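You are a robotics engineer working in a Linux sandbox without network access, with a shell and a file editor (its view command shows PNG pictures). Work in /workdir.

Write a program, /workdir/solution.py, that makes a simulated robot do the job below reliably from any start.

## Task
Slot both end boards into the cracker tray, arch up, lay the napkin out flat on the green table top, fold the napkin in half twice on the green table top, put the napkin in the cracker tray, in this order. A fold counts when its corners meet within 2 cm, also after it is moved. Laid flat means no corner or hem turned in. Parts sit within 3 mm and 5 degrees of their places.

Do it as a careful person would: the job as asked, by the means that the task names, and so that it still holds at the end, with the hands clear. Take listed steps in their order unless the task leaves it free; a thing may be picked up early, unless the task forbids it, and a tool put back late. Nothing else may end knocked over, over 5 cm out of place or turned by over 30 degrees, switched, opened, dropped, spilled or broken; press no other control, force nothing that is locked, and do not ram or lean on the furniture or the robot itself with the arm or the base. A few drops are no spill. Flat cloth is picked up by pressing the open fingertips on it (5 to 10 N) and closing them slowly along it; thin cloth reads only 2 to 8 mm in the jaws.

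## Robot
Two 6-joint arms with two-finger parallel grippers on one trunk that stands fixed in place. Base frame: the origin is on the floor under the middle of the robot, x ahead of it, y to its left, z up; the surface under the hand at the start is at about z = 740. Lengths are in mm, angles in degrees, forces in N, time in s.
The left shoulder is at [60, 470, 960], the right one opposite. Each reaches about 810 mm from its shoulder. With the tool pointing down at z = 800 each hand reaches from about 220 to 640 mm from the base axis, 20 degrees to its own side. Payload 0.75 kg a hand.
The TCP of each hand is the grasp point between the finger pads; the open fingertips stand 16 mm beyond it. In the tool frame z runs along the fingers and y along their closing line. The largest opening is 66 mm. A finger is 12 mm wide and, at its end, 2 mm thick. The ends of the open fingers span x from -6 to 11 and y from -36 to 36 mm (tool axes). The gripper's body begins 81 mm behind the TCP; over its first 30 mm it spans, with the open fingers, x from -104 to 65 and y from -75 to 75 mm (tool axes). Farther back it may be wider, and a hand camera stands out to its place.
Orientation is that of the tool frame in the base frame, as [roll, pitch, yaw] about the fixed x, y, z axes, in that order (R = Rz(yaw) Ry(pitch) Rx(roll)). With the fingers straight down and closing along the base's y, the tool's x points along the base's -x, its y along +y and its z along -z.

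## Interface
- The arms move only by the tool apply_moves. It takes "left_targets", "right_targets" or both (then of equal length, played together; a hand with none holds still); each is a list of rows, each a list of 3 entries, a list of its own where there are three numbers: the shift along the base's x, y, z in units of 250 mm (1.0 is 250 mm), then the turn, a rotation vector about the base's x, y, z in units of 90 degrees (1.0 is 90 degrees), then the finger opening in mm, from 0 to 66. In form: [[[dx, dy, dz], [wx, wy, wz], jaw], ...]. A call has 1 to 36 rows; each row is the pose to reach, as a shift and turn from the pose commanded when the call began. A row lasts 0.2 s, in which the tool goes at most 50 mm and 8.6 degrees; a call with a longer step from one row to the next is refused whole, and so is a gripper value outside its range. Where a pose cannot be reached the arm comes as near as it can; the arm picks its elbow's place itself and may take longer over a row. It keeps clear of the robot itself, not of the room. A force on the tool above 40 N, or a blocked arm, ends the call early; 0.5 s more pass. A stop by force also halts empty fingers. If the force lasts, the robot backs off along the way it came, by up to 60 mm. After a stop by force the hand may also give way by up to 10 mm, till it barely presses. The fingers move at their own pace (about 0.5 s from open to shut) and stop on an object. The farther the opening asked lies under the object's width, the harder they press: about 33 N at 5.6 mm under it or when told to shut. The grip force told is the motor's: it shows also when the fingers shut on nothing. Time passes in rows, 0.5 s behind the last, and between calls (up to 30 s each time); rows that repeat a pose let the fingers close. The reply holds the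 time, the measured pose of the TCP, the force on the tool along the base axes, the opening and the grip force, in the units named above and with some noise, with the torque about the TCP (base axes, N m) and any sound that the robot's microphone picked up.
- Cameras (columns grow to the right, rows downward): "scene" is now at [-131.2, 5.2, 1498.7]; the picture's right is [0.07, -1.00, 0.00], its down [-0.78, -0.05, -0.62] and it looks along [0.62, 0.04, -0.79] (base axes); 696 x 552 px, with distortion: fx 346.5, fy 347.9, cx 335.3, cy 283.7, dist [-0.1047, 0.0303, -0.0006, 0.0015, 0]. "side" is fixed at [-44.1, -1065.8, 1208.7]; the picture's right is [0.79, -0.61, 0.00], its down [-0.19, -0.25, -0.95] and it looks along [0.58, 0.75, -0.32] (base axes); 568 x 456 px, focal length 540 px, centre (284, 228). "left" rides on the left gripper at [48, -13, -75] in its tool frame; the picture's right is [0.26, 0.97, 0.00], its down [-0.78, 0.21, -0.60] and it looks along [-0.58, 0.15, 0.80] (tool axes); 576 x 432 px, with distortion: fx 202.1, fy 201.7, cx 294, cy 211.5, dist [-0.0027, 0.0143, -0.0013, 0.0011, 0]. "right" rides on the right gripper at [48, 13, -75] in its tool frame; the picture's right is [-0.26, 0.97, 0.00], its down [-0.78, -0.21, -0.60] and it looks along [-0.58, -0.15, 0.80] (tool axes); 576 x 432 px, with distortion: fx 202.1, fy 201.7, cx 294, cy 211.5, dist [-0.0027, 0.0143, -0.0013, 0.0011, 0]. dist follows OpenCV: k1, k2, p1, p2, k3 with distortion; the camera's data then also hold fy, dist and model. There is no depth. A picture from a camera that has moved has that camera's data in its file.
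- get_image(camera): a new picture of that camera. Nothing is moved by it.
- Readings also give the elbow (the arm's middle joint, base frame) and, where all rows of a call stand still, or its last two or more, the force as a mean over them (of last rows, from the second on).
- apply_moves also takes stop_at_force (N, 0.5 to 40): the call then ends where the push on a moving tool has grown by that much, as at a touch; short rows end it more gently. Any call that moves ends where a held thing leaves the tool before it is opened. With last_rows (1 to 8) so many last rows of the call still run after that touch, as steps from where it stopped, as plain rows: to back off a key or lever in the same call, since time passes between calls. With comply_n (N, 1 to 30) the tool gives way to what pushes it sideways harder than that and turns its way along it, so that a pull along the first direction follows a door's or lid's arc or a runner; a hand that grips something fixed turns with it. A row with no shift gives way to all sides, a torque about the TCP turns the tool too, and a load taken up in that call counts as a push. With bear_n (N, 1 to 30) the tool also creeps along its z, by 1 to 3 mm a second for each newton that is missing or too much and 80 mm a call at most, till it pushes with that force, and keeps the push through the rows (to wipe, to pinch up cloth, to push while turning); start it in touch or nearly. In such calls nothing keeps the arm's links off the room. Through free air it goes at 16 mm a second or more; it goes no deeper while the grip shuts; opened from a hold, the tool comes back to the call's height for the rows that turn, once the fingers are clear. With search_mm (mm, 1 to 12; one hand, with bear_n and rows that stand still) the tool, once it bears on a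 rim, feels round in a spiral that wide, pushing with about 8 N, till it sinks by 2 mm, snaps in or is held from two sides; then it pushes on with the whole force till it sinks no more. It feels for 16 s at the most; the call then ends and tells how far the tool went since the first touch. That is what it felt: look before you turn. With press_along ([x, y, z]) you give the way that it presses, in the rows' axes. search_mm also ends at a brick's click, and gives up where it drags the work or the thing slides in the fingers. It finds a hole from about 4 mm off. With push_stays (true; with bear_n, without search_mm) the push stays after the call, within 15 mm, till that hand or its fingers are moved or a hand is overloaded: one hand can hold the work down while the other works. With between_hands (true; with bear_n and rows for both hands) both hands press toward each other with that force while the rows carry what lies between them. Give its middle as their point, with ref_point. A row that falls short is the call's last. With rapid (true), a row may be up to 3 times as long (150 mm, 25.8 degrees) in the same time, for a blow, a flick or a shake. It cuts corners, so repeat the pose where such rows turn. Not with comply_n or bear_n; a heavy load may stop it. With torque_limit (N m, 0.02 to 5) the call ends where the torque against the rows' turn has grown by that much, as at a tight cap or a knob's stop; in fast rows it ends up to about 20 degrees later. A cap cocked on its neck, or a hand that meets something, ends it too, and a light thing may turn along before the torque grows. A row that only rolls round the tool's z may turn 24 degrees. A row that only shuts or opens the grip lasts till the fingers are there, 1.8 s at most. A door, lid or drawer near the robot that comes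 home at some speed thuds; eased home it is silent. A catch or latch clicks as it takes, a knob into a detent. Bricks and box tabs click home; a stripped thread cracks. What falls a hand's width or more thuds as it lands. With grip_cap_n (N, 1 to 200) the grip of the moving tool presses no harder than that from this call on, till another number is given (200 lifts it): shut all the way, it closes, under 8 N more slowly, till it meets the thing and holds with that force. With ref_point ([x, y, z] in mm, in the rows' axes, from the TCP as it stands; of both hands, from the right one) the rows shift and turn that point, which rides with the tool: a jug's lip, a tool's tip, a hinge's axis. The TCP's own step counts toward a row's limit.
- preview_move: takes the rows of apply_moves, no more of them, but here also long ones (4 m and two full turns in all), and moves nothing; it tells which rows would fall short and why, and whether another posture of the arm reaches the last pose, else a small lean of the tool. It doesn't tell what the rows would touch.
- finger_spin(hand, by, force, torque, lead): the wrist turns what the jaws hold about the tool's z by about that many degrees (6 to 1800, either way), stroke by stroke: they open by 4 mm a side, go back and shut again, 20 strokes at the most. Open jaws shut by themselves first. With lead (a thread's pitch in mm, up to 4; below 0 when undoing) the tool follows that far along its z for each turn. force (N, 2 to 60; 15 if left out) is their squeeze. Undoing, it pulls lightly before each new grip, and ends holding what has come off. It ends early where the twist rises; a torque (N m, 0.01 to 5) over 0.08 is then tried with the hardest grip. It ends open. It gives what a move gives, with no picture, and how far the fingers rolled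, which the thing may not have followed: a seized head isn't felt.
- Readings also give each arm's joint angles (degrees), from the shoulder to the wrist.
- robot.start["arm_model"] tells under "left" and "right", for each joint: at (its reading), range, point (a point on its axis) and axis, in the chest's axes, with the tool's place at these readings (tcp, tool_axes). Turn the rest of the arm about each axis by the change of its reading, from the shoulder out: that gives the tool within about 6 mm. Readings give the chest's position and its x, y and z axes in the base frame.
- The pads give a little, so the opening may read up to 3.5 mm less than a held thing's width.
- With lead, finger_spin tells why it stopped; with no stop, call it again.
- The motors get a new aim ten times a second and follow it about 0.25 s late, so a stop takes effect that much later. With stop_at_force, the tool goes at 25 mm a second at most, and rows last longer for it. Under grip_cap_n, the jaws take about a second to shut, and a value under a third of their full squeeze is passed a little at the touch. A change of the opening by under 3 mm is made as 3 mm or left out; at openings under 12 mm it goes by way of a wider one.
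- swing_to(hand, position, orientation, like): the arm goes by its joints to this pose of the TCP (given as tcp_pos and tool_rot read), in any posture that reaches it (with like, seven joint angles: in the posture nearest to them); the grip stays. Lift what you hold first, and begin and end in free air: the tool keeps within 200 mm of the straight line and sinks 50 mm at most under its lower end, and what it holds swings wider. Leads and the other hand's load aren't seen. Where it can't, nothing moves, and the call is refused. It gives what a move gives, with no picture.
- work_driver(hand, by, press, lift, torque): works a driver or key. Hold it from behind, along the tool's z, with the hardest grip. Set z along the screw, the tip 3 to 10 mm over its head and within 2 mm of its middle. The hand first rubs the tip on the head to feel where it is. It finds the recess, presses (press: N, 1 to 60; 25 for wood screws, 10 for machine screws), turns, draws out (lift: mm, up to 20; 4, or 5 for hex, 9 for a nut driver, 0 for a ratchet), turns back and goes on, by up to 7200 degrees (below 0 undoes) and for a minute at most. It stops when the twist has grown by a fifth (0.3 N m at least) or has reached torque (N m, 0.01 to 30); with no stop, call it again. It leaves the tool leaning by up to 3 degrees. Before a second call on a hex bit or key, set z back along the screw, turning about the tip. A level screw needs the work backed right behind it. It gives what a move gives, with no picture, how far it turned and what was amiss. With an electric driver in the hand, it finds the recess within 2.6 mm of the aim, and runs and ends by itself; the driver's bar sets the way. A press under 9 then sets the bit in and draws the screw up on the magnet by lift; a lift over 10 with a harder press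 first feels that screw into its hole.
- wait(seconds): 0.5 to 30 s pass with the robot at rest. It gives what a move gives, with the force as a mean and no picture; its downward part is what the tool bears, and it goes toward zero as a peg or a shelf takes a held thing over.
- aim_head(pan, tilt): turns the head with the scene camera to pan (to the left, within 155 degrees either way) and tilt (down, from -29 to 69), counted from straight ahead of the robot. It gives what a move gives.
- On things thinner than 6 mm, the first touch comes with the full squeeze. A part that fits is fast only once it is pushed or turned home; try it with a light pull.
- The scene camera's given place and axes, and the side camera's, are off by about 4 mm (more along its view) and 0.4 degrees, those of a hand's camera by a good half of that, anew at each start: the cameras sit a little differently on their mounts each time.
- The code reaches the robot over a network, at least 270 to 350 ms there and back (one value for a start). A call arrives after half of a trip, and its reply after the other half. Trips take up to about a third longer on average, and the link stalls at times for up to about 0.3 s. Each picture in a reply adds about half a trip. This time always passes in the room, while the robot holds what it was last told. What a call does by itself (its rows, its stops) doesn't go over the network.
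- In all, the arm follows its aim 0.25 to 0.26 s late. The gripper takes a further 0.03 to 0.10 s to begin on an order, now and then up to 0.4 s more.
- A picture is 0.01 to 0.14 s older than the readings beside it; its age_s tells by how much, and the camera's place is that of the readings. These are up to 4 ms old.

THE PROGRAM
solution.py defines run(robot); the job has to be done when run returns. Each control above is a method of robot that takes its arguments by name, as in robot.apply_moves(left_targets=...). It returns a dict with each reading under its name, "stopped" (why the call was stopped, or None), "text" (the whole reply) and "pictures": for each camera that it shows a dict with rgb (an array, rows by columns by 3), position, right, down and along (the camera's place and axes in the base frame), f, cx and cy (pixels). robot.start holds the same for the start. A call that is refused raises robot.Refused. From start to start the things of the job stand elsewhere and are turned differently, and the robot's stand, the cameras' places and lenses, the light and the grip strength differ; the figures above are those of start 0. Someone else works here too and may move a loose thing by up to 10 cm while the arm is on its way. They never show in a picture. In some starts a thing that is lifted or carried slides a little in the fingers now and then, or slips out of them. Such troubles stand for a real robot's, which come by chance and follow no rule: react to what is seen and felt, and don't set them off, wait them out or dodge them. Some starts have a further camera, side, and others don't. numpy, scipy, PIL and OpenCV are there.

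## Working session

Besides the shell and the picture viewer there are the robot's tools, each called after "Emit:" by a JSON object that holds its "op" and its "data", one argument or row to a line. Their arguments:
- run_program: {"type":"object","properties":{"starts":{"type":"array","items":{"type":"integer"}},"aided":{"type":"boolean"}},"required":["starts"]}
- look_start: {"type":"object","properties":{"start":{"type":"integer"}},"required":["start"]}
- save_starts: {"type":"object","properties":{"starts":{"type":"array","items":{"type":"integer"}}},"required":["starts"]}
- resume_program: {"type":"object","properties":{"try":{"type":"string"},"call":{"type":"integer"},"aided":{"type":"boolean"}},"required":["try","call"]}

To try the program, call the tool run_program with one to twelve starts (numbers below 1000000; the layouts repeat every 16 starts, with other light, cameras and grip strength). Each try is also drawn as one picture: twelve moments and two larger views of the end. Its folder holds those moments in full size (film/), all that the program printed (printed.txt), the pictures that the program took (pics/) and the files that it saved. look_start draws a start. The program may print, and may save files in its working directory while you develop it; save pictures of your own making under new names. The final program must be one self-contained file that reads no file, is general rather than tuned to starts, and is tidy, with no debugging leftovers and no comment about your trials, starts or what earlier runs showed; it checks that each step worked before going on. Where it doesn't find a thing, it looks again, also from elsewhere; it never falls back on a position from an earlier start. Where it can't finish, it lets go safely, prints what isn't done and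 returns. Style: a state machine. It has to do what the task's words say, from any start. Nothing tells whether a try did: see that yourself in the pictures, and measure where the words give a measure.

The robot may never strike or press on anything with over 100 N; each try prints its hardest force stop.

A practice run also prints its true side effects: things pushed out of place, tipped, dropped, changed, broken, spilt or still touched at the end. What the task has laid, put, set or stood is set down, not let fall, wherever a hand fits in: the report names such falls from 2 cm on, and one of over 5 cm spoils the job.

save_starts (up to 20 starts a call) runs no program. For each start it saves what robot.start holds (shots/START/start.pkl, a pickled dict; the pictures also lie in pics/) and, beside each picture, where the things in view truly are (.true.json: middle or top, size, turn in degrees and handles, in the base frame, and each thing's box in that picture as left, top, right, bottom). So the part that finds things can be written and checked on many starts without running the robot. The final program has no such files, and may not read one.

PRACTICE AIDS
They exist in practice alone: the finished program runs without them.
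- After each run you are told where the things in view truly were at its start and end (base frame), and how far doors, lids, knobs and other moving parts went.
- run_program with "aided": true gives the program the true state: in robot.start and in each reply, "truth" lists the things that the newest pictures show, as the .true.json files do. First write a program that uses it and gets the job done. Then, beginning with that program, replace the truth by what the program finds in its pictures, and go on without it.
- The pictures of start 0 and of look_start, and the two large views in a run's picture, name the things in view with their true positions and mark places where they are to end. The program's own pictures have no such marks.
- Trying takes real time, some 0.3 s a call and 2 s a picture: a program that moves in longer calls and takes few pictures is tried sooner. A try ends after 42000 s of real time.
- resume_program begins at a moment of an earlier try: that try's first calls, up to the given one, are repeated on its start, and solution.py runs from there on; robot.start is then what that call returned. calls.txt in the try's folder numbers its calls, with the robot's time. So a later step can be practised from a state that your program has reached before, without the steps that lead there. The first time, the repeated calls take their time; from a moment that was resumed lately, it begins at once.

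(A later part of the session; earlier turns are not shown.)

```bash
cd /workdir && cat src/a_geom.py src/b_fit.py
```

```text
"""Assembles the cracker tray, lays the napkin flat, folds it twice and puts it in the tray."""
import itertools
import math

import cv2
import numpy as np
from scipy import ndimage, optimize, spatial
from scipy.spatial.transform import Rotation

# ---------------------------------------------------------------- geometry (mm, degrees)

TABLE_Z = 740.0
UP = np.array([0.0, 0.0, 1.0])


def unit(v):
    v = np.asarray(v, float)
    return v / max(np.linalg.norm(v), 1e-9)


def heading(angle):
    """Level unit vector at this angle from the base's x."""
    return np.array([math.cos(math.radians(angle)), math.sin(math.radians(angle)), 0.0])


def bearing(v):
    return math.degrees(math.atan2(v[1], v[0]))


def wrap(angle, period=360.0):
    return (angle + period / 2) % period - period / 2


def turn(vector):
    """Rotation matrix of a rotation vector."""
    return cv2.Rodrigues(np.radians(np.asarray(vector, float)))[0]


def turn_vector(matrix):
    return Rotation.from_matrix(matrix).as_rotvec(degrees=True)


def rot_x(angle):
    c, s = math.cos(math.radians(angle)), math.sin(math.radians(angle))
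    return np.array([[1, 0, 0], [0, c, -s], [0, s, c]])


def rot_y(angle):
    c, s = math.cos(math.radians(angle)), math.sin(math.radians(angle))
    return np.array([[c, 0, s], [0, 1, 0], [-s, 0, c]])


def rot_z(angle):
    c, s = math.cos(math.radians(angle)), math.sin(math.radians(angle))
    return np.array([[c, -s, 0], [s, c, 0], [0, 0, 1]])


def pose(position=(0, 0, 0), rotation=None):
    out = np.eye(4)
    out[:3, 3] = position
    if rotation is not None:
        out[:3, :3] = rotation
    return out


def inverse(T):
    return pose(-T[:3, :3].T @ T[:3, 3], T[:3, :3].T)


def apply(T, points):
    return np.asarray(points, float) @ T[:3, :3].T + T[:3, 3]


def shifted(T, shift):
    return pose(T[:3, 3] + shift, T[:3, :3])


def blend(A, B, part):
    """The pose this part of the way from A to B."""
    swing = turn_vector(B[:3, :3] @ A[:3, :3].T)
    return pose(A[:3, 3] + part * (B[:3, 3] - A[:3, 3]), turn(part * swing) @ A[:3, :3])


def apart(A, B):
    """Distance and angle between two poses."""
    return np.linalg.norm(A[:3, 3] - B[:3, 3]), np.linalg.norm(turn_vector(A[:3, :3] @ B[:3, :3].T))


def yaw_of(T):
    return bearing(T[:3, 0])


# ---------------------------------------------------------------- arm kinematics

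SHOULDER = {"left": np.array([60.0, 470.0, 960.0]), "right": np.array([60.0, -470.0, 960.0])}
UPPER_ARM = np.array([60.0, 0.0, 300.0])
FOREARM, WRIST_TO_TCP, TIP = 300.0, 199.7, 16.0
JOINT_LOW = np.array([-175.0, -104.0, 14.0, -175.0, -105.0, -175.0])
JOINT_HIGH = np.array([175.0, 70.0, 178.0, 175.0, 126.0, 175.0])


def forward(hand, q):
    upper = rot_z(q[0]) @ rot_y(q[1])
    fore = upper @ rot_y(q[2])
    tool = fore @ rot_z(q[3]) @ rot_y(q[4]) @ rot_z(q[5])
    return pose(SHOULDER[hand] + upper @ UPPER_ARM + FOREARM * fore[:, 2] + WRIST_TO_TCP * tool[:, 2], tool)


def joints_for(hand, T):
    """Joint angles (elbow up, wrist unflipped) for a tool pose, or None beyond the arm's length."""
    wrist = T[:3, 3] - WRIST_TO_TCP * T[:3, 2] - SHOULDER[hand]
    upper, crank = np.linalg.norm(UPPER_ARM), math.degrees(math.atan2(UPPER_ARM[0], UPPER_ARM[2]))
    cosine = (wrist @ wrist - upper ** 2 - FOREARM ** 2) / (2 * upper * FOREARM)
    if abs(cosine) > 1:
        return None
    bend = math.acos(cosine)
    rise = math.atan2(math.hypot(wrist[0], wrist[1]), wrist[2]) - math.atan2(
        FOREARM * math.sin(bend), upper + FOREARM * cosine)
    q = [bearing(wrist), math.degrees(rise) - crank, math.degrees(bend) + crank]
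    M = (rot_z(q[0]) @ rot_y(q[1] + q[2])).T @ T[:3, :3]
    return np.array(q + [bearing(M[:, 2]), math.degrees(math.acos(np.clip(M[2, 2], -1, 1))),
                         bearing([-M[2, 0], M[2, 1]])])


# ---------------------------------------------------------------- pictures and fitting of solid models

class Play:
    """An unknown small shift and turn, and how large (mm, degrees) it may be."""

    def __init__(self, shift=0.0, twist=0.0):
        self.spread = np.maximum(np.r_[np.broadcast_to(shift, 3), np.broadcast_to(twist, 3)], 1e-3)
        self.change, self.error = np.zeros(6), self.spread

    @property
    def matrix(self):
        return pose(self.change[:3], turn(self.change[3:]))


class Frame:
    """A pose to be estimated: a guess in its parent's axes, and the play that it has."""

    def __init__(self, guess, play=None, parent=None):
        self.guess, self.play, self.parent = guess, play, parent

    @property
    def local(self):
        return self.guess if self.play is None else self.guess @ self.play.matrix

    @property
    def world(self):
        return self.local if self.parent is None else self.parent.world @ self.local

    def chain(self):
        """This frame and its ancestors, as far as they have play."""
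        return [self] * (self.play is not None) + ([] if self.parent is None else self.parent.chain())


class Shot:
    """One picture, its lens and the frame of its camera."""

    def __init__(self, picture, frame):
        self.frame = frame
        self.rgb = np.asarray(picture["rgb"], np.float32)
        self.focal = np.array([picture["f"], picture.get("fy", picture["f"])], float)
        self.centre = np.array([picture["cx"], picture["cy"]], float)
        self.dist = np.asarray(picture.get("dist", np.zeros(5)), float)
        self.hand = None
        self.hidden = np.zeros(self.rgb.shape[:2], np.uint8)
        self.smooth = cv2.GaussianBlur(self.rgb, (0, 0), 0.7)
        log = np.log(self.smooth + 4)
        red, yellow, light = log[..., 0] - log[..., 1], log[..., 1] - log[..., 2], self.smooth[..., 1]
        lit = light > 45
        green = lit & (red < np.percentile(red[lit], 2) + 0.07) if lit.any() else ~lit
        self.table_rgb = np.median(self.smooth[green], axis=0)
        self.red = red - np.median(red[green])
        self.yellow = yellow - np.median(yellow[green])
        self.light = light / np.median(light[green])

    def lens(self, local):
        """Pixels of points given in the camera's axes."""
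        x, y = (local[..., :2] / np.maximum(local[..., 2:], 1.0)).T
        k1, k2, p1, p2, _ = self.dist
        r = np.minimum(x * x + y * y, 3.5)
        k = 1 + k1 * r + k2 * r * r
        bent = [x * k + 2 * p1 * x * y + p2 * (r + 2 * x * x), y * k + 2 * p2 * x * y + p1 * (r + 2 * y * y)]
        return np.array(bent).T * self.focal + self.centre

    def pixels(self, points):
        return self.lens(apply(inverse(self.frame.world), points))

    def rays(self, pixels):
        K = np.array([[self.focal[0], 0, self.centre[0]], [0, self.focal[1], self.centre[1]], [0, 0, 1]])
        flat = cv2.undistortPoints(np.asarray(pixels, float).reshape(-1, 1, 2), K, self.dist)[:, 0]
        return np.c_[flat, np.ones(len(flat))] @ self.frame.world[:3, :3].T

    def on_level(self, pixels, z=TABLE_Z):
        eye, rays = self.frame.world[:3, 3], self.rays(pixels)
        return eye + rays * ((z - eye[2]) / np.minimum(rays[:, 2], -1e-3))[:, None]

    def sample(self, image, pixels, outside=0):
        pixels = np.asarray(pixels, np.float32)
        return cv2.remap(image, pixels[..., 0], pixels[..., 1], cv2.INTER_LINEAR,
                         borderMode=cv2.BORDER_CONSTANT, borderValue=outside)

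    def clear(self, pixels):
        """Which of these pixels lie in the picture and are not covered by the robot."""
        return self.sample(self.hidden, pixels, 255) == 0

    def hide(self, points, margin):
        """Marks the outline of a convex part of the robot as covered."""
        local = apply(inverse(self.frame.world), points)
        local[:, 2] = np.maximum(local[:, 2], 12.0)
        hull = cv2.convexHull(np.clip(self.lens(local), -3000, 3000).astype(np.int32))
        cv2.fillConvexPoly(self.hidden, hull, 255)
        cv2.polylines(self.hidden, [hull], True, 255, 2 * margin)


def box(xs, ys, zs):
    return np.array([[x, y, z] for x in xs for y in ys for z in zs], float)


class Solid:
    """A union of convex parts, with points spread along its edges."""

    def __init__(self, parts, pitch=5.0, above=-np.inf):
        self.parts, self.planes, ends = parts, [], []
        for part in parts:
            hull = spatial.ConvexHull(part)
            self.planes.append(np.unique(hull.equations.round(6), axis=0))
            for i, others in enumerate(hull.neighbors):
                for j in others:
                    if j > i and hull.equations[i, :3] @ hull.equations[j, :3] < 0.995:
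                        ends.append(part[np.intersect1d(hull.simplices[i], hull.simplices[j])])
        points, along = [], []
        for a, b in ends:
            length = np.linalg.norm(b - a)
            count = max(int(length / pitch), 2 if length > 7 else 1)
            points += [a + (b - a) * (k + 0.5) / count for k in range(count)]
            along += [unit(b - a)] * count
        points, along = np.array(points), np.array(along)
        first = np.array([unit(np.cross(a, [0.31, 0.57, 0.76])) for a in along])
        filled = sum(self.contains(points + 0.2 * (math.cos(a) * first + math.sin(a) * np.cross(along, first)))
                     for a in np.arange(48) * math.pi / 24 + 0.01) / 48
        ridge = (filled < 0.485) & (points[:, 2] > above)
        self.points, self.along = points[ridge], along[ridge]

    def contains(self, points):
        return np.any([(points @ p[:, :3].T + p[:, 3]).max(axis=1) < 0 for p in self.planes], axis=0)

    def depth(self, eye, rays):
        """For each ray the multiple of it at which it enters the solid (inf where it misses)."""
        nearest = np.full(len(rays), np.inf)
        for planes in self.planes:
            rate = rays @ planes[:, :3].T
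            rate[np.abs(rate) < 1e-9] = 1e-9
            cross = -(planes[:, :3] @ eye + planes[:, 3]) / rate
            enter = np.where(rate < 0, cross, 0).max(axis=1)
            leave = np.where(rate > 0, cross, np.inf).min(axis=1)
            nearest = np.where(enter < leave, np.minimum(nearest, enter), nearest)
        return nearest


class Body:
    """A solid at a frame."""

    def __init__(self, solid, frame):
        self.solid, self.frame = solid, frame

    def depth(self, eye, rays):
        back = inverse(self.frame.world)
        return self.solid.depth(apply(back, eye), rays @ back[:3, :3].T)


class Edges:
    """The edge points of a body that one picture can show, and where the picture has them."""

    def __init__(self, shot, body, scene):
        self.shot, self.body = shot, body
        T, camera = body.frame.world, shot.frame.world
        points, eye = apply(T, body.solid.points), camera[:3, 3]
        along = body.solid.along @ T[:3, :3].T
        rays, at = points - eye, shot.pixels(points)
        tangent = shot.pixels(points + along) - at
        stretch = np.linalg.norm(tangent, axis=1)
        keep = (rays @ camera[:3, 2] > 15) & shot.clear(at[None])[0]
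        keep &= stretch > 0.25 * shot.focal[0] / np.linalg.norm(rays, axis=1)
        keep &= np.min([b.depth(eye, rays) for b in scene], axis=0) > 1 - 0.6 / np.linalg.norm(rays, axis=1)
        self.local, self.at = body.solid.points[keep], at[keep]
        self.tangent = tangent[keep] / stretch[keep, None]
        self.normal = self.tangent[:, ::-1] * [1, -1]
        self.density = np.minimum(stretch[keep] * 2.5, 1.0)
        self.scene, self.found, self.weight = scene, self.at, np.zeros(len(self.at))

    def profiles(self, image, steps):
        spots = self.at[:, None] + steps[None, :, None] * self.normal[:, None]
        values = sum(self.shot.sample(image, spots + k * self.tangent[:, None]) for k in (-1, 0, 1)) / 3
        return values, self.shot.clear(spots)

    def seek_outline(self, reach, likeness):
        """Finds where the outline leaves the body's colour."""
        eye = self.shot.frame.world[:3, 3]
        free = [np.isinf(np.min([b.depth(eye, self.shot.rays(self.at + side * 2.0 * self.normal))
                                 for b in self.scene], axis=0)) for side in (1, -1)]
        self.normal = self.normal * np.where(free[0], 1, -1)[:, None]
        steps = np.arange(-reach - 3, reach + 3.1)
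        values, clear = self.profiles(likeness, steps)
        drop = ndimage.correlate1d(values, np.array([1, 1, 1, 0, -1, -1, -1]) / 3, axis=1)
        drop = np.where(ndimage.minimum_filter1d(clear, 7, axis=1), drop, 0)[:, 3:-3]
        best = np.argmax(drop * (1 - 0.4 * (steps[3:-3] / reach) ** 2), axis=1)
        self.found = self.at + steps[3:-3][best, None] * self.normal
        self.weight = (free[0] != free[1]) * (drop[np.arange(len(best)), best] > 0.35) * self.density

    def seek_edge(self, reach):
        """Finds the nearest clear step in colour or brightness."""
        steps = np.arange(-reach - 1.0, reach + 1.01, 0.5)
        values, clear = self.profiles(self.shot.smooth, steps)
        step = (values[:, 2:] - values[:, :-2]) / (np.median(values[..., 1], axis=1)[:, None, None] + 30)
        size = np.sqrt(step.mean(axis=2) ** 2 + 4 * (step[..., 0] - step[..., 1]) ** 2)
        left, mid, right = size[:, :-2], size[:, 1:-1], size[:, 2:]
        peak = (mid > left) & (mid >= right) & ndimage.minimum_filter1d(clear, 5, axis=1)[:, 2:-2]
        offset = steps[2:-2] + 0.25 * (right - left) / np.maximum(2 * mid - left - right, 1e-6)
        score = np.where(peak, np.sqrt(mid) / (1 + (offset / (0.6 * reach)) ** 2), 0)
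        rows, best = np.arange(len(score)), np.argmax(score, axis=1)
        self.found = self.at + np.where(peak, offset, 0)[rows, best, None] * self.normal
        self.weight = peak[rows, best] * np.clip((mid[rows, best] - 0.015) / 0.05, 0, 1) * self.density

    def misses(self):
        at = self.shot.pixels(apply(self.body.frame.world, self.local))
        return np.sum((at - self.found) * self.normal, axis=1)

    def agreement(self, within=0.8):
        """The share of the edge points that the picture confirms."""
        hit = (self.weight > 0.3 * self.density) & (np.abs(self.misses()) < within)
        return float(np.sum(hit * self.density) / max(np.sum(self.density), 12.0))

    def slopes(self, plays):
        """How the misses change with the plays."""
        points = apply(self.body.frame.world, self.local)
        at = self.shot.pixels(points)
        pull = np.stack([np.sum((self.shot.pixels(points + 0.1 * e) - at) * self.normal, axis=1) / 0.1
                         for e in np.eye(3)], axis=1)
        J = np.zeros((len(points), 6 * len(plays)))
        for sign, chain in ((1, self.body.frame.chain()), (-1, self.shot.frame.chain())):
            for frame in chain:
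                k, T = 6 * plays.index(frame.play), frame.world
                J[:, k:k + 3] += sign * pull @ T[:3, :3] @ turn(frame.play.change[3:]).T
                J[:, k + 3:k + 6] += sign * np.radians(np.cross(points - T[:3, 3], pull) @ T[:3, :3])
        return J


def adjust(measures, scale):
    """Takes up the plays so that the measures' misses (of about this size in pixels) get least."""
    plays = list(dict.fromkeys(f.play for m in measures for f in m.shot.frame.chain() + m.body.frame.chain()))
    if not plays:
        return
    prior = 1 / np.concatenate([p.spread for p in plays]) ** 2
    for _ in range(4):
        H, g = np.diag(prior), prior * np.concatenate([p.change for p in plays])
        for measure in measures:
            miss, J = measure.misses(), measure.slopes(plays)
            weight = measure.weight / (1 + (miss / scale) ** 2) ** 2 / (1.5 * scale) ** 2
            H, g = H + J.T @ (J * weight[:, None]), g + J.T @ (weight * miss)
        doubt = np.linalg.inv(H)
        for play, step, error in zip(plays, (doubt @ g).reshape(-1, 6), np.sqrt(np.diag(doubt)).reshape(-1, 6)):
            play.change, play.error = play.change - step, error


def wood_likeness(shot):
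    return np.clip((shot.red - 0.10) / 0.18, 0, 1)


def board_likeness(shot):
    return wood_likeness(shot) * np.clip((0.95 - shot.light) / 0.25, 0, 1)


def finger_likeness(shot):
    return np.clip((0.62 - shot.light) / 0.25, 0, 1)


def fit(shots, bodies, others=(), outline=(), edge=(3, 2, 1.5), likeness=wood_likeness):
    """Fits the bodies to the pictures: first by their outlines, then by all edges, within these reaches."""
    scene, measures = list(bodies) + list(others), []
    for coarse, reach in [(True, r) for r in outline] + [(False, r) for r in edge]:
        measures = [m for m in (Edges(s, b, scene) for s in shots for b in bodies) if len(m.at)]
        for measure in measures:
            if coarse:
                measure.seek_outline(reach, likeness(measure.shot))
            else:
                measure.seek_edge(reach)
        adjust(measures, reach * (0.6 if coarse else 0.4))
    found = {(m.shot, m.body): m.agreement() for m in measures}
    return np.array([[found.get((s, b), 0.0) for b in bodies] for s in shots])
```

```bash
cd /workdir && cat src/c_robot.py src/d_survey.py
```

```text
# ---------------------------------------------------------------- the robot

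class Setback(Exception):
    """A step did not work out; the state machine looks again and decides what to do."""


JOINT_AXES = (2, 1, 1, 2, 1, 2)
DEAD_BAND = np.array([0.33, 0.62, 0.50, 0.22, 0.22, 0.22])
PAD_X = 4.2
CAMERA_AT = np.array([48.0, 0.0, -75.0])
BLADE = np.vstack([box([-1.0, 9.4], [0.0, 0.8], [TIP]),
                   [[-17.2, 4.4, -30], [22.5, 4.4, -30], [-13.0, 20.0, -30], [17.4, 23.5, -30]]])
FINGER_COVER = [np.vstack([box([-1, 10], [0, 2], [TIP]), box([-25], [6, 12], [-54]),
                           box([22], [4, 24], [-32]), box([24], [4, 30], [-62])]),
                np.vstack([box([-25, 22], [6, 58], [-70, -40]), box([31], [8, 44], [-70, -46])])]
HAND_COVER = [box([-35, 65], [-78, 78], [-125, -68]), box([-110, 40], [-35, 35], [-215, -100])]


def finger_parts(parts, gap):
    return [(part + [0, gap / 2, 0]) * [1, side, 1] for side in (1, -1) for part in parts]


def tool_pose(point, yaw, lean=0.0, toward=None):
    """The tool with its x toward the bearing yaw and its fingers leaning toward another (or the same) bearing."""
    toward = yaw if toward is None else toward
    return pose(point, turn(-heading(toward + 90) * lean) @ rot_z(yaw + 180) @ rot_y(180))


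def viewing_pose(target, eye, yaw, slant=0.0):
    """The tool with its camera at eye and the target this many degrees off the fingers' line, toward the tool's -x."""
    start = tool_pose((0, 0, 0), yaw, -slant, yaw + 180)[:3, :3]
    have, want = start @ rot_y(-slant)[:, 2], unit(np.asarray(target) - eye)
    rotation = turn(unit(np.cross(have, want)) * math.degrees(math.acos(np.clip(have @ want, -1, 1)))) @ start
    return pose(eye - rotation @ CAMERA_AT, rotation)


def camera_pose(picture):
    u, _, v = np.linalg.svd(np.column_stack([picture["right"], picture["down"], picture["along"]]))
    return pose(picture["position"], u @ v)


class Arm:
    """One arm: its readings, and what is known about the errors in them."""

    def __init__(self, name, reply):
        self.name, self.jaw = name, 66.0
        self.offsets, self.mount = np.zeros(6), np.eye(4)
        self.lead, self.floor = np.zeros(6), 0.0
        self.read(reply)

    def read(self, reply):
        rotation = Rotation.from_euler("xyz", reply[self.name + "_tool_rot"], degrees=True).as_matrix()
        self.reading = pose(reply[self.name + "_tcp_pos"], rotation)
        self.gap, self.force = reply[self.name + "_finger_gap"], np.array(reply[self.name + "_force"], float)
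        told = np.delete(reply[self.name + "_joint angles"], 2) * ([-1, 1, 1, -1, 1, -1] if self.name == "left" else 1)
        exact = joints_for(self.name, self.reading)
        self.q = exact if exact is not None and np.abs(exact - told).max() < 1.5 else told

    @property
    def pose(self):
        return forward(self.name, self.q + self.offsets)

    @property
    def tip(self):
        return apply(self.pose, [PAD_X, 0, TIP])

    def joints(self, T):
        q = joints_for(self.name, T)
        if q is None:
            raise Setback(f"a pose is out of the {self.name} arm's reach")
        return q - self.offsets

    def slack(self, T):
        """Degrees left to the nearest joint's end or the wrist's straight posture; below 0 out of reach."""
        q = joints_for(self.name, T)
        if q is None:
            return -90.0
        q = q - self.offsets
        return min(np.min(q - JOINT_LOW), np.min(JOINT_HIGH - q), q[4] - 8.0)

    def nearest(self, T):
        """This pose, leaning outward as much as it takes to bring it within reach."""
        axis = -heading(bearing(T[:3, 3] - SHOULDER[self.name]) + 90)
        leaning = (pose(T[:3, 3], turn(axis * lean) @ T[:3, :3]) for lean in (0, 4, 8, -8, 14, -14, 22, 32))
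        return next((P for P in leaning if self.slack(P) > 1), T)

    def covers(self):
        """Convex hulls round the arm's links, in the base frame."""
        q = self.q + self.offsets
        upper = pose(SHOULDER[self.name], rot_z(q[0]) @ rot_y(q[1]))
        fore = upper @ pose(UPPER_ARM, rot_y(q[2]))
        return ([apply(upper, box([-35, 35], [-55, 55], [-60, 330])),
                 apply(fore, box([-35, 35], [-50, 50], [-90, 130])), apply(fore, box([-38, 38], [-35, 35], [130, 330]))]
                + [apply(self.pose, part) for part in HAND_COVER + finger_parts(FINGER_COVER, self.gap)])


class Rig:
    """Moves the arms to true poses and takes pictures with calibrated cameras."""

    def __init__(self, robot):
        self.robot = robot
        self.left, self.right = Arm("left", robot.start), Arm("right", robot.start)
        self.head_error = np.eye(4)

    def call(self, control, **arguments):
        try:
            reply = getattr(self.robot, control)(**arguments)
        except self.robot.Refused as refusal:
            raise Setback(f"{control} was refused: {refusal}") from None
        if "left_tcp_pos" in reply:
            self.left.read(reply)
            self.right.read(reply)
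        return reply

    def look(self, arm=None, shift=1.0, twist=0.4):
        """A picture from an arm's camera, or from the scene camera."""
        name = "scene" if arm is None else arm.name
        picture = self.call("get_image", camera=name)["pictures"][name]
        if arm is None:
            shot = Shot(picture, Frame(camera_pose(picture) @ self.head_error, Play(shift, 0.3 * twist)))
        else:
            hand = Frame(arm.pose, Play(shift, twist))
            shot = Shot(picture, Frame(inverse(arm.reading) @ camera_pose(picture) @ arm.mount, parent=hand))
            shot.hand = hand
            for part in finger_parts(FINGER_COVER, arm.gap):
                shot.hide(apply(arm.pose, part), 3)
        for other in (self.left, self.right):
            for part in other.covers() if other is not arm else ():
                shot.hide(part, 2)
        return shot

    def play(self, tracks, **options):
        """Runs one call of rows (joint angles, opening) per arm, each joint led through its dead band."""
        arguments, ends = {}, {}
        for arm, rows in tracks.items():
            start, lead, last, targets = forward(arm.name, arm.q + arm.lead), arm.lead, arm.q, []
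            for q, jaw in rows:
                push = np.clip(np.abs(q - last) / 0.08 - 0.5, 0, 1)
                lead = lead + push * (np.sign(q - last) * DEAD_BAND - lead)
                last = np.where(push > 0, q, last)
                T = forward(arm.name, q + lead)
                targets.append([((T[:3, 3] - start[:3, 3]) / 250).tolist(),
                                (turn_vector(T[:3, :3] @ start[:3, :3].T) / 90).tolist(), float(jaw)])
            arguments[arm.name + "_targets"], ends[arm], arm.jaw = targets, rows[-1][0] + lead, rows[-1][1]
        reply = self.call("apply_moves", **arguments, **options)
        for arm, end in ends.items():
            arm.lead = np.clip(end - arm.q, -DEAD_BAND, DEAD_BAND)
        return reply

    def run_joints(self, tracks, **options):
        count = len(next(iter(tracks.values())))
        for first in range(0, count, 36):
            reply = self.play({arm: rows[first:first + 36] for arm, rows in tracks.items()}, **options)
            if reply["stopped"]:
                break
        return reply

    def move(self, paths, jaw=None, speed=170.0, hold=0, by_joints=False, **options):
        """Moves arms together along paths of true poses, at this many mm a second at most."""
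        paths = {arm: [arm.pose] + (path if isinstance(path, list) else [path]) for arm, path in paths.items()}
        tracks = {arm: [] for arm in paths}
        for leg in range(1, len(next(iter(paths.values())))):
            curves = {arm: self.curve(arm, *path[leg - 1:leg + 1], by_joints) for arm, path in paths.items()}
            count = max(self.row_count(arm, curve, speed) for arm, curve in curves.items())
            for arm, curve in curves.items():
                opening = arm.jaw if jaw is None else jaw.get(arm, arm.jaw) if isinstance(jaw, dict) else jaw
                tracks[arm] += [(curve((k + 1) / count), opening) for k in range(count)]
        return self.run_joints({arm: rows + rows[-1:] * hold for arm, rows in tracks.items()}, **options)

    @staticmethod
    def curve(arm, A, B, by_joints):
        if by_joints:
            a, b = arm.joints(A), arm.joints(B)
            return lambda part: a + part * (b - a)
        return lambda part: arm.joints(blend(A, B, part))

    @staticmethod
    def row_count(arm, curve, speed):
        poses = [forward(arm.name, curve(part)) for part in np.linspace(0, 1, 7)]
        length, angle = 6 * np.max([apart(a, b) for a, b in zip(poses, poses[1:])], axis=0)
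        return max(math.ceil(length / min(speed * 0.2, 36.0)), math.ceil(angle / 6.2), 1)

    def settle(self, goals, within=1.5, tries=2):
        """Corrects the arms until they stand this close to their goals."""
        for _ in range(tries):
            off = {arm: T for arm, T in goals.items() if np.dot(apart(arm.pose, T), [1.0, 1.5]) > within}
            if off:
                self.move(off, speed=80)

    def travel(self, goals, jaw=None, height=900.0):
        """Takes arms to poses by way of a safe height."""
        paths = {}
        for arm, goal in goals.items():
            ends = [self.raised(arm, T, height) for T in (arm.pose, goal)]
            paths[arm] = ends + [goal]
        reply = self.move(paths, jaw, by_joints=True)
        for arm, goal in goals.items():
            if reply["stopped"] or apart(arm.pose, goal)[0] > 30:
                raise Setback(f"the {arm.name} arm did not arrive")

    @staticmethod
    def raised(arm, T, height):
        for part in (1.0, 0.75, 0.5, 0.25):
            higher = shifted(T, UP * part * max(height - T[2, 3], 0))
            if arm.slack(higher) > 0:
                return higher
        return T

    def grip(self, arms, jaw, **options):
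        """Opens or shuts the fingers where the hands stand."""
        return self.play({arm: [(arm.q, jaw)] * 2 for arm in arms}, **options)


# ---------------------------------------------------------------- the things, and finding them

WALL_TOP, TRAY_FLOOR, SLOT_Y, TRAY_INSIDE = 42.0, 8.0, 116.0, 104.0
BOARD_HALF, BOARD_HEIGHT, RACK_FLOOR, RACK_PITCH = 114.0, 58.0, 6.0, 22.0


def tray_parts():
    parts = [box([-125, 125], [-128, 128], [0, TRAY_FLOOR])]
    for sx in (1, -1):
        parts.append(box([115 * sx, 125 * sx], [-128, 128], [0, WALL_TOP]))
        for sy in (1, -1):
            for back, face, lip in ((128, 121.9, 123.9), (104, 110.1, 108.1)):
                xs = [107 * sx, 116 * sx]
                parts.append(np.vstack([box(xs, [back * sy, face * sy], [1, WALL_TOP - 6]),
                                        box(xs, [back * sy, lip * sy], [WALL_TOP])]))
    return parts


TRAY = Solid(tray_parts())
BOARD = Solid([np.vstack([box([-BOARD_HALF, BOARD_HALF], [-5, 5], [0, 36]),
                          box([-50, 50], [-5, 5], [BOARD_HEIGHT])])], 4.0)
RACK = Solid([box([-60, 60], [-38, 38], [0, RACK_FLOOR])]
             + [box([-60, 60], ys, [0, 18]) for ys in ([-38, -28.3], [-15.7, 15.7], [28.3, 38])])


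class Chart:
    """A level grid over the table, with rows along x and columns along y."""

    def __init__(self, x=(150, 1000), y=(-700, 750), cell=3.0):
        self.origin, self.cell = np.array([x[0], y[0]], float), cell
        self.x, self.y = np.meshgrid(np.arange(*x, cell), np.arange(*y, cell), indexing="ij")

    def pixels(self, shot, z):
        points = np.c_[self.x.ravel(), self.y.ravel(), np.full(self.x.size, z)]
        return shot.pixels(points).reshape(*self.x.shape, 2)

    def place(self, cells, z=TABLE_Z):
        """Base-frame points of (row, column) pairs."""
        cells = np.asarray(cells, float)
        return np.concatenate([self.origin + cells * self.cell, np.full(cells.shape[:-1] + (1,), z)], axis=-1)

    def cells(self, points):
        return (np.asarray(points, float)[..., :2] - self.origin) / self.cell

    def value(self, image, points):
        return ndimage.map_coordinates(np.asarray(image, np.float32), self.cells(points).T, order=1)

    def polygon(self, points):
        """The cells within the convex hull of these points."""
        mask = np.zeros(self.x.shape, np.uint8)
        cv2.fillConvexPoly(mask, cv2.convexHull(np.round(self.cells(points)[:, ::-1] * 16).astype(np.int32)), 1, shift=4)
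        return mask > 0


def patches(mask):
    """The connected parts of a mask, the largest first."""
    labels, count = ndimage.label(mask)
    sizes = np.bincount(labels.ravel(), minlength=count + 1)[1:]
    return [labels == k + 1 for k in np.argsort(-sizes)[:8]]


def convex(mask):
    out = np.zeros(mask.shape, np.uint8)
    cv2.fillConvexPoly(out, cv2.convexHull(cv2.findNonZero(mask.astype(np.uint8))), 1)
    return out > 0


def green_likeness(shot):
    sunlight = 0.3 * np.clip(shot.yellow, 0, 0.2) + 0.1 * np.clip(shot.light - 1.15, 0, 0.3)
    return (np.clip((0.11 + sunlight - shot.red) / 0.04, 0, 1) * np.clip((shot.light - 0.3) / 0.1, 0, 1)
            * np.clip((shot.yellow + 0.2) / 0.06, 0, 1))


def table_region(shot, chart):
    """The bare green on the chart, and the whole table top that it spans."""
    pixels = chart.pixels(shot, TABLE_Z)
    green = ndimage.binary_opening((shot.sample(green_likeness(shot), pixels) > 0.5) & shot.clear(pixels), iterations=2)
    parts = patches(green)
    if not parts:
        raise Setback("the green table top is not in view")
    green = np.any([p for p in parts if p.sum() > 0.03 * parts[0].sum()], axis=0)
    return green, convex(green)


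def on_table(T, shift=15.0, twist=5.0):
    """A frame that is free to slide and turn on the table."""
    return Frame(pose([T[0, 3], T[1, 3], TABLE_Z], rot_z(yaw_of(T))), Play([shift, shift, 0], [0, 0, twist]))


def best_fit(shot, candidates, others=(), **options):
    """Fits each candidate list of bodies to a fixed camera; returns the best list and its agreement."""
    camera, results = shot.frame, []
    shot.frame = Frame(camera.world)
    for bodies in candidates:
        results.append((fit([shot], bodies, others, **options).mean(), bodies))
    shot.frame = camera
    score, bodies = max(results, key=lambda r: r[0])
    return bodies, score


def find_tray(shot):
    """The tray's pose from a picture of the whole table, or None."""
    chart = Chart(cell=5.0)
    table = ndimage.binary_dilation(table_region(shot, chart)[1], iterations=2)
    pixels = chart.pixels(shot, TABLE_Z + 20)
    votes = np.where(shot.clear(pixels), (shot.sample(wood_likeness(shot), pixels) - 0.5) * table, 0).astype(np.float32)
    found = []
    for yaw in range(0, 90, 5):
        grid = np.stack(np.mgrid[-42:43, -42:43], axis=-1) * chart.cell @ rot_z(yaw)[:2, :2]
        reach = np.abs(grid).max(axis=-1)
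        stencil = np.where(reach < 127, 1.0, np.where(reach < 150, -1.5, 0)).astype(np.float32)
        score = cv2.filter2D(votes, -1, stencil, borderType=cv2.BORDER_CONSTANT)
        found.append((score.max(), yaw, np.unravel_index(score.argmax(), score.shape)))
    _, yaw, cell = max(found)
    candidates = [[Body(TRAY, on_table(pose(chart.place(cell), rot_z(yaw + quarter))))] for quarter in (0, 90)]
    bodies, score = best_fit(shot, candidates, outline=(10, 6, 3), edge=(2, 1.5))
    return bodies[0].frame.world if score > 0.5 else None


def rack_bodies(frame, sides):
    """The rack with a board in these of its slots (-1 and 1 along its y)."""
    return [Body(RACK, frame)] + [
        Body(BOARD, Frame(pose([0, side * RACK_PITCH, RACK_FLOOR]), Play([8, 0.7, 0.1], [2, 0.1, 0.3]), frame))
        for side in sides]


def find_rack(shot, count, others):
    """The bodies of the rack and of the boards in it (its y points away from the robot), or None."""
    chart = Chart()
    table = table_region(shot, chart)[1]
    pixels = chart.pixels(shot, TABLE_Z + 35)
    dark = (shot.sample(board_likeness(shot), pixels) > 0.6) & shot.clear(pixels) & table
    for body in others:
        if body.solid is TRAY:
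            dark &= ~chart.polygon(apply(body.frame.world, 135 * np.array([[1, 1, 0], [1, -1, 0], [-1, -1, 0], [-1, 1, 0]])))
    candidates = []
    for part in patches(ndimage.binary_opening(dark, iterations=2))[:3]:
        points = chart.place(np.argwhere(part))
        if len(points) * chart.cell ** 2 < 2500:
            continue
        yaw = wrap(bearing(np.linalg.eigh(np.cov(points[:, :2].T))[1][:, 1]) + 90, 180) - 90
        for sides in ([(-1, 1)] if count == 2 else [(1,), (-1,)]):
            middle = points.mean(axis=0) - heading(yaw + 90) * RACK_PITCH * np.mean(sides)
            candidates += [rack_bodies(on_table(pose(middle + heading(yaw + 90) * off, rot_z(yaw)), 20, 8), sides)
                           for off in (-10, 0, 10)]
    if not candidates:
        return None
    bodies, score = best_fit(shot, candidates, others, outline=(8, 5, 3), edge=(2, 1.5))
    return bodies if score > 0.45 else None


def measure_mount(shot, arm):
    """Where the hand's camera sits, from the fingers' outline in its picture."""
    camera, hidden = shot.frame, shot.hidden
    shot.frame, shot.hidden = Frame(camera.guess, Play([1.6, 1.6, 3.0])), np.zeros_like(hidden)
    blades = [Body(Solid([part], 2.0, above=-14.0), Frame(pose())) for part in finger_parts([BLADE], arm.gap)]
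    score = fit([shot], blades, outline=(14, 8, 4), edge=(2.5, 2), likeness=finger_likeness).mean()
    change, shot.frame, shot.hidden = shot.frame.play.change[:3], camera, hidden
    return change if score > 0.45 else None


def calibrate(rig, scene, views, tray):
    """Finds joint offsets and camera mounts from views of the tray; views are (arm, joint readings, shot, mount)."""
    joints = {arm: [Play(0, np.eye(3)[axis] * spread) for axis, spread in zip(JOINT_AXES, (1.2, 0.6, 0.6, 3, 2, 3))]
              for arm in (rig.left, rig.right)}
    seen = {arm: [m for a, _, _, m in views if a is arm and m is not None] for arm in joints}
    mounts = {arm: (pose(np.median(seen[arm], axis=0)), Play([0.5, 0.5, 0.8], 0.25)) if seen[arm]
              else (pose(), Play([1.6, 1.6, 3.0], 0.25)) for arm in joints}
    body = Body(TRAY, on_table(tray))
    targets = []
    for arm, q, shot, _ in views:
        targets.append(shot.frame.world)
        links = [pose(SHOULDER[arm.name], rot_z(q[0])), pose((0, 0, 0), rot_y(q[1])), pose(UPPER_ARM, rot_y(q[2])),
                 pose(UP * FOREARM, rot_z(q[3])), pose((0, 0, 0), rot_y(q[4])), pose((0, 0, 0), rot_z(q[5]))]
        frame = None
        for link, play in zip(links, joints[arm]):
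            frame = Frame(link, play, frame)
        hand = Frame(pose(UP * WRIST_TO_TCP), Play(0.5, 0.2), frame)
        shot.frame = Frame(shot.frame.guess @ mounts[arm][0], mounts[arm][1], hand)
    scene.frame = Frame(scene.frame.guess, Play([2.5, 2.5, 5.0], 0.3))
    shots = [shot for _, _, shot, _ in views]
    measures = []
    for shot, target in zip(shots, targets):
        chain, shot.frame = shot.frame, Frame(target)
        measures.append(Edges(shot, body, [body]))
        measures[-1].seek_edge(2)
        shot.frame = chain
    for scale in (30, 8, 2):
        adjust(measures, scale)
    fit([scene], [Body(TRAY, Frame(body.frame.world))], outline=(5, 3), edge=())
    scores = fit([scene] + shots, [body], edge=(2, 1.5))
    if scores.min() < 0.4:
        raise Setback("the views of the tray do not agree")
    for arm in joints:
        arm.offsets = np.array([play.change[3 + axis] for axis, play in zip(JOINT_AXES, joints[arm])])
        arm.mount = mounts[arm][0] @ mounts[arm][1].matrix
    rig.head_error = scene.frame.play.matrix
    return body.frame.world
```

```bash
cd /workdir && cat src/e_reach.py src/g_cloth.py
```

```text
# ---------------------------------------------------------------- the table at one look, and where the hands can go

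PLATFORM_X, PLATFORM_TOP, LOW_THINGS = 180.0, 820.0, 68.0
DOWN = [0.0, 0.0, -1.0]


def tip_pose(point, yaw, lean=0.0, toward=None):
    """Like tool_pose, for the point between the fingertips."""
    return tool_pose(point, yaw, lean, toward) @ pose([-PAD_X, 0, -TIP])


def tip_of(T):
    return apply(T, [PAD_X, 0, TIP])


def tool_yaw(T):
    """The yaw that tool_pose was given for this pose."""
    axis = np.cross(T[:3, 2], DOWN)
    upright = turn(unit(axis) * math.degrees(math.acos(np.clip(-T[2, 2], -1, 1)))) @ T[:3, :3]
    return yaw_of(upright)


def hand_points(gap):
    """Points on the outside of the hand behind the fingertips, in the tool's axes."""
    half, carriers = gap / 2, min(gap / 2 + 56, 75)
    return np.vstack([box([-8, 16], [-half - 11, half + 11], [-5]), box([-17, 23], [-half - 24, half + 24], [-30]),
                      box([-25, 31], [-carriers, 0, carriers], [-48]), box([76], [-25, 0, 25], [-72, -110]),
                      box([-35, 15, 62], [-76, -38, 0, 38, 76], [-78, -110]),
                      box([-106, -70], [-35, 0, 35], [-92, -130, -170, -215])])


def disc(radius):
    return cv2.getStructuringElement(cv2.MORPH_ELLIPSE, (2 * round(radius) + 1,) * 2)


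def grown(mask, cells):
    """The mask grown, or shrunk, by this many cells."""
    return (cv2.dilate if cells > 0 else cv2.erode)(mask.astype(np.uint8), disc(abs(cells))) > 0


def cloth_mask(shot, chart, z, allowed):
    """The chart's cells that the gingham covers: its yellow checks and what is not green round them."""
    pixels = chart.pixels(shot, z)
    red, yellow, light = (shot.sample(image, pixels) for image in (shot.red, shot.yellow, shot.light))
    other = (red > 0.095) & shot.clear(pixels) & allowed
    checks = other & (yellow > 0.3) & (red < 0.42) & (light > 0.4)
    pale = other & (red < 0.24) & (light > 0.7)
    near = 18 / chart.cell
    parts = patches(grown(checks & grown(pale, near), 1.9 * near) & grown(other, -1))
    if not parts:
        return None
    core = max(parts, key=lambda part: np.sum(part & checks))
    if np.sum(core & checks) * chart.cell ** 2 < 250:
        return None
    return ndimage.binary_fill_holes(grown(core, 1) & other)


class Table:
    """The table top in a picture of the scene camera: the napkin, the free space and the height of all else."""

    def __init__(self, shot, tray):
        self.chart = chart = Chart((60, 960), (-760, 760), 2.0)
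        green, top = table_region(shot, chart)
        pixels = chart.pixels(shot, TABLE_Z)
        light = shot.sample(shot.light, pixels)
        lit = (green & (light > 0.8)).sum(axis=1)
        self.near = chart.x[np.argmax(lit > 0.45 * np.maximum(green.sum(axis=1), 200)), 0]
        top &= chart.x >= self.near
        rim = apply(tray, box([-127, 127], [-130, 130], [0, 45]))
        beside = ~chart.polygon(np.vstack([rim, shot.on_level(shot.pixels(rim))]))
        self.cloth = cloth_mask(shot, chart, TABLE_Z + 1, grown(top, 12) & beside)
        free = green | ~shot.clear(pixels) | (False if self.cloth is None else grown(self.cloth, 4))
        free = grown(grown(free, 4), -4) & beside & top
        front = (chart.x < self.near + 8) & (chart.y < chart.y[top].max() - 10)
        self.berth = chart.cell * ndimage.distance_transform_edt(free | front & beside)
        depth = chart.cell * ndimage.distance_transform_edt(~(free | front))
        paper = grown(grown(~free & (shot.sample(shot.yellow, pixels) < -0.09) & (light > 0.85), -3), 24)
        height = np.where(paper | ~top, np.minimum(3.3 * depth, 280), np.minimum(8 * depth, LOW_THINGS))
        height[~beside] = LOW_THINGS
        height[chart.x < PLATFORM_X + 6] = PLATFORM_TOP - TABLE_Z
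        self.height = TABLE_Z + cv2.dilate(height.astype(np.float32), disc(4))

    def at(self, image, points):
        cells = np.clip(self.chart.cells(points).round().astype(int), 0, np.array(image.shape) - 1)
        return image[cells[..., 0], cells[..., 1]]

    def admits(self, T, gap):
        """Whether a hand at this pose keeps clear of the table and of what stands on it."""
        points = apply(T, hand_points(gap))
        return np.all(points[:, 2] > self.at(self.height, points) + 4)

    def stances(self, arm, point, along, gap, skews=(0,)):
        """(cost, pose) for both fingertips on the table at a point, closing along a bearing."""
        found = []
        for skew in skews:
            for yaw in (along + skew + 90, along + skew - 90):
                for lean in range(-35, 36, 5):
                    T = tip_pose([point[0], point[1], TABLE_Z], yaw, lean)
                    slack = min(arm.slack(T), arm.slack(shifted(T, UP * 45)))
                    if slack > 3 and self.admits(T, gap):
                        roll = max(abs(arm.joints(T)[5]) - 100, 0) / 50
                        found.append(((lean / 25) ** 2 + (skew / 15) ** 2 + max(14 - slack, 0) / 6 + roll ** 2, T))
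        return found

    def holds(self, arm, point, yaw, last):
        """(cost, pose) for the shut fingertips at a point in the air, coming from the last pose."""
        found, outward = [], bearing(np.asarray(point) - SHOULDER[arm.name])
        roll = arm.joints(last)[5]
        for lean, side in [(0, 0)] + [(a, b) for a in range(8, 73, 8) for b in (0, -35, 35, -70, 70, -120, 120, 180)
                                      if abs(b) < 60 or a < 40]:
            T = tip_pose(point, yaw, lean, outward + side)
            slack = arm.slack(T)
            if slack > 4 and abs(arm.joints(T)[5] - roll) < 120 and self.admits(T, 12):
                found.append((lean / 30 + apart(T, last)[1] / 60 + max(14 - slack, 0) / 4, T))
        return found

    def carry(self, start, stations):
        """Paths of poses from the start poses through stations (per arm: fingertip point and yaw), or None."""
        paths, last = {arm: [] for arm in start}, start
        for station in stations:
            found = best_together({arm: self.holds(arm, *station[arm], last[arm]) for arm in start}, 12)
            if found is None or any(arm.slack(blend(last[arm], T, part)) < 1
                                    for arm, T in found[1].items() for part in (0.25, 0.5, 0.75)):
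                return None
            last = found[1]
            for arm, T in last.items():
                paths[arm].append(T)
        return paths


def hands_apart(poses, gap):
    if len(poses) < 2:
        return True
    return spatial.distance.cdist(*(apply(T, hand_points(gap)) for T in poses)).min() > 36


def best_together(options, gap):
    """The cheapest (cost, pose per arm) of each arm's options with which the hands keep apart, or None."""
    lists = [sorted(found, key=lambda option: option[0])[:24] for found in options.values()]
    for choice in sorted(itertools.product(*lists), key=lambda choice: sum(option[0] for option in choice)):
        if hands_apart([option[1] for option in choice], gap):
            return sum(option[0] for option in choice), {arm: option[1] for arm, option in zip(options, choice)}
    return None


# ---------------------------------------------------------------- the napkin

SIDE = 330.0
PINCH_GAP, PINCH_FORCE, HEM_INSET = 46.0, 12.0, 9.0


class Cloth:
    """The napkin's outline on the table, and the four straight sides that fit it best."""

    def __init__(self, chart, mask):
        self.chart, self.area = chart, mask.sum() * chart.cell ** 2
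        self.depth = chart.cell * (ndimage.distance_transform_edt(mask) - ndimage.distance_transform_edt(~mask))
        contour = max(cv2.findContours(mask.astype(np.uint8), cv2.RETR_LIST, cv2.CHAIN_APPROX_NONE)[0], key=len)
        self.outline = ndimage.gaussian_filter1d(chart.place(contour[:, 0, ::-1]), 1.0, axis=0, mode="wrap")
        self.middle = chart.place(np.argwhere(mask).mean(axis=0))
        self.hull = self.outline[spatial.ConvexHull(self.outline[:, :2]).vertices]
        self.corners, self.ragged = self.fit_sides()
        self.lengths = np.linalg.norm(np.roll(self.corners, -1, axis=0) - self.corners, axis=1)
        self.blunt = spatial.distance.cdist(self.corners, self.outline).min(axis=1)

    def fit_sides(self):
        """Corners (counter-clockwise from near right), and how far the outline strays from the side after each."""
        yaw = wrap(cv2.minAreaRect(self.hull[:, :2].astype(np.float32))[2], 90)
        normals = np.array([heading(yaw - 90 + 90 * k) for k in range(4)])
        behind = (self.outline @ normals.T).max(axis=0) - self.outline @ normals.T
        lines, ragged = [], []
        for k, normal in enumerate(normals):
            along = np.cross(UP, normal)
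            points = self.outline[behind.argmin(axis=1) == k]
            if len(points) < 8:
                points = self.outline[np.argsort(behind[:, k])[:8]]
            u, v = points @ along, points @ normal
            slope, level = 0.0, np.percentile(v, 70)
            for scale in (12, 6, 3, 2):
                slope, level = np.polyfit(u, v, 1, w=1 / (1 + ((v - slope * u - level) / scale) ** 2))
            slope = np.clip(slope, -0.6, 0.6)
            lines.append(np.r_[(normal - slope * along)[:2], level])
            ragged.append(np.percentile(np.abs(v - slope * u - level), 97))
        lines = np.array(lines)
        corners = [np.linalg.solve(lines[[k - 1, k], :2], lines[[k - 1, k], 2]) for k in range(4)]
        return np.c_[corners, np.full(4, TABLE_Z)], np.array(ragged)

    def spot(self, target, along, gap, margin):
        """The point nearest the target at which both open fingertips stand this far inside the outline."""
        steps = np.arange(-90, 91, 2.0)
        points = (target + np.stack(np.meshgrid(steps, steps, [0.0]), axis=-1)).reshape(-1, 3)
        depth = [self.chart.value(self.depth, points + part * gap / 2 * heading(along)) for part in (-1, 0, 1)]
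        points = points[np.min(depth, axis=0) >= margin + self.chart.cell / 2]
        return points[np.linalg.norm(points - target, axis=1).argmin()] if len(points) else None


class Lay:
    """A way to lay down cloth that hangs from the hands: they come down while they draw it along the table."""

    def __init__(self, end, line, way, run):
        self.end, self.line, self.run = np.array([end[0], end[1], TABLE_Z]), line, run
        self.across, self.travel = heading(line), heading(line + 90 * way)

    def rectangle(self, width, length):
        """Points round the patch of table that reaches back from the hands' last place."""
        u, v = np.meshgrid(np.linspace(-length, 0, 13), np.linspace(-width / 2, width / 2, 13))
        rim = (np.abs(v) == width / 2) | (u == 0) | (u == -length)
        return self.end + u[rim, None] * self.travel + v[rim, None] * self.across

    def course(self, length, last):
        """Places of the point between the hands, from hanging free to this height over the table."""
        tail = max(self.run - 25 - 1.15 * length, 12)
        marks = [(self.run, length + 24), (self.run - 25, length - 2),
                 ((self.run - 25 + tail) / 2, (length + last) / 2 + 2), (tail, last + 8), (0, last)]
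        return [self.end - back * self.travel + UP * height for back, height in marks]


class Pair:
    """Two hands that hold cloth between them, and how each is turned to the line from right to left."""

    def __init__(self, poses):
        self.poses = poses
        left, right = (tip_of(T) for _, T in sorted(poses.items(), key=lambda item: item[0].name))
        self.middle, self.line, self.span = (left + right) / 2, bearing(left - right), np.linalg.norm((left - right)[:2])

    def station(self, middle, line=None, wider=0.0):
        swing = 0.0 if line is None else wrap(line - self.line)
        half = heading(self.line + swing) * (self.span + wider) / 2
        return {arm: (middle + (half if arm.name == "left" else -half) + UP * arm.floor, tool_yaw(T) + swing)
                for arm, T in self.poses.items()}


class Hands:
    """What the fingers do with cloth."""

    def __init__(self, rig):
        self.rig = rig

    def approach(self, poses, jaw):
        self.rig.travel({arm: shifted(T, UP * 45) for arm, T in poses.items()}, jaw=jaw, height=860)
        self.lower(poses)

    def lower(self, poses):
        self.rig.move({arm: shifted(T, UP * (arm.floor + 12)) for arm, T in poses.items()}, speed=120)
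        self.rig.move({arm: shifted(T, UP * (arm.floor + 3)) for arm, T in poses.items()}, speed=50)

    def feel_floor(self, arms):
        """Notes the height at which the fingertips read when they bear on the table."""
        for arm in arms:
            edge = apply(arm.pose, box([-1.0, 9.4], [0.0], [TIP]))[:, 2].min() - TABLE_Z - 0.5
            arm.floor = float(np.clip(edge, -7.0, arm.floor + 6.0))

    def pinch(self, poses, gap=PINCH_GAP):
        """Bears on the cloth with the open fingertips and shuts them; returns the arms that hold nothing."""
        rows = {arm: [(arm.q, gap)] * 3 + [(arm.q, 0.0)] for arm in poses}
        self.rig.play(rows, bear_n=PINCH_FORCE, press_along=DOWN)
        self.feel_floor(poses)
        return [arm for arm in poses if arm.gap < 1.2]

    def take(self, poses, tries):
        self.approach(poses, PINCH_GAP)
        empty = self.pinch(poses)
        for _ in range(tries - 1):
            if empty:
                self.rig.play({arm: [(arm.q, PINCH_GAP + 8)] for arm in empty}, bear_n=6, press_along=DOWN)
                empty = self.pinch(empty, PINCH_GAP + 8)
        if empty:
            self.rig.play({arm: [(arm.q, PINCH_GAP)] for arm in poses}, bear_n=6, press_along=DOWN)
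            raise Setback("the fingers did not get hold of the napkin")

    def follow(self, paths, first, last, **options):
        """Moves along a stretch of planned paths with the cloth in the fingers."""
        reply = self.rig.move({arm: path[first:last] for arm, path in paths.items()}, **options)
        if reply["stopped"] or any(arm.gap < 0.9 for arm in paths):
            raise Setback("the napkin slipped from the fingers")
        if any(apart(arm.pose, path[first:last][-1])[0] > 30 for arm, path in paths.items()):
            raise Setback("the hands fell short with the napkin")

    def release(self, arms, sweep=(0.0, 0.0, 0.0)):
        """Opens the fingers a little and draws them off the cloth."""
        self.rig.grip(arms, 16.0)
        self.rig.move({arm: [arm.nearest(shifted(arm.pose, np.add(sweep, UP * 6))),
                             arm.nearest(shifted(arm.pose, np.add(sweep, UP * 60)))] for arm in arms}, speed=110)

    def draw(self, paths):
        """Sets the fingertips on the cloth and slides it along the table."""
        start = {arm: path[0] for arm, path in paths.items()}
        self.approach(start, 20.0)
        self.rig.play({arm: [(arm.q, 20.0)] * 2 for arm in paths}, bear_n=4, press_along=DOWN)
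        self.rig.move({arm: [shifted(T, UP * (arm.tip[2] - TABLE_Z)) for T in path[1:]] for arm, path in paths.items()},
                      speed=110, bear_n=4, press_along=DOWN)
        self.rig.move({arm: arm.nearest(shifted(arm.pose, UP * 50)) for arm in paths})


def fold_grasp(table, arms, ends, skews=(0, -12, 12, -24, 24)):
    """The best (cost, poses) to pinch a fold line at the two hems where it ends, or None."""
    found = []
    for order in (ends, ends[::-1]):
        inward = unit(order[1] - order[0])
        if inward @ [0.9, 1, 0] > 0.35 * math.sqrt(1.81):
            continue
        options = {arm: [option for skew in skews for option in table.stances(
            arm, end + sign * inward * (HEM_INSET + PINCH_GAP / 2 * math.sin(math.radians(abs(skew)))),
            bearing(inward) + 90, PINCH_GAP, [skew])] for arm, end, sign in zip(arms, order, (1, -1))}
        found.append(best_together(options, PINCH_GAP))
    return min((f for f in found if f), key=lambda f: f[0], default=None)


def lays(table, width, length, lines, runs, overhang=0.0, ways=(1, -1)):
    """All lays, each with the longest run that it has room for, that leave cloth of this size on the free table."""
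    for line, way, x, y in itertools.product(lines, ways, np.arange(236, 700, 16.0), np.arange(-130, 300, 16.0)):
        lay = Lay((x, y), line, way, 0)
        patch = lay.rectangle(width, length)
        if patch[:, 0].min() < table.near + 6 - overhang or table.at(table.berth, patch).min() < 12:
            continue
        for run in sorted(runs, reverse=True):
            swept = lay.rectangle(width, run)
            if swept[:, 0].min() > PLATFORM_X + 35 and table.at(table.berth, swept).min() >= 8:
                yield Lay((x, y), line, way, run)
```

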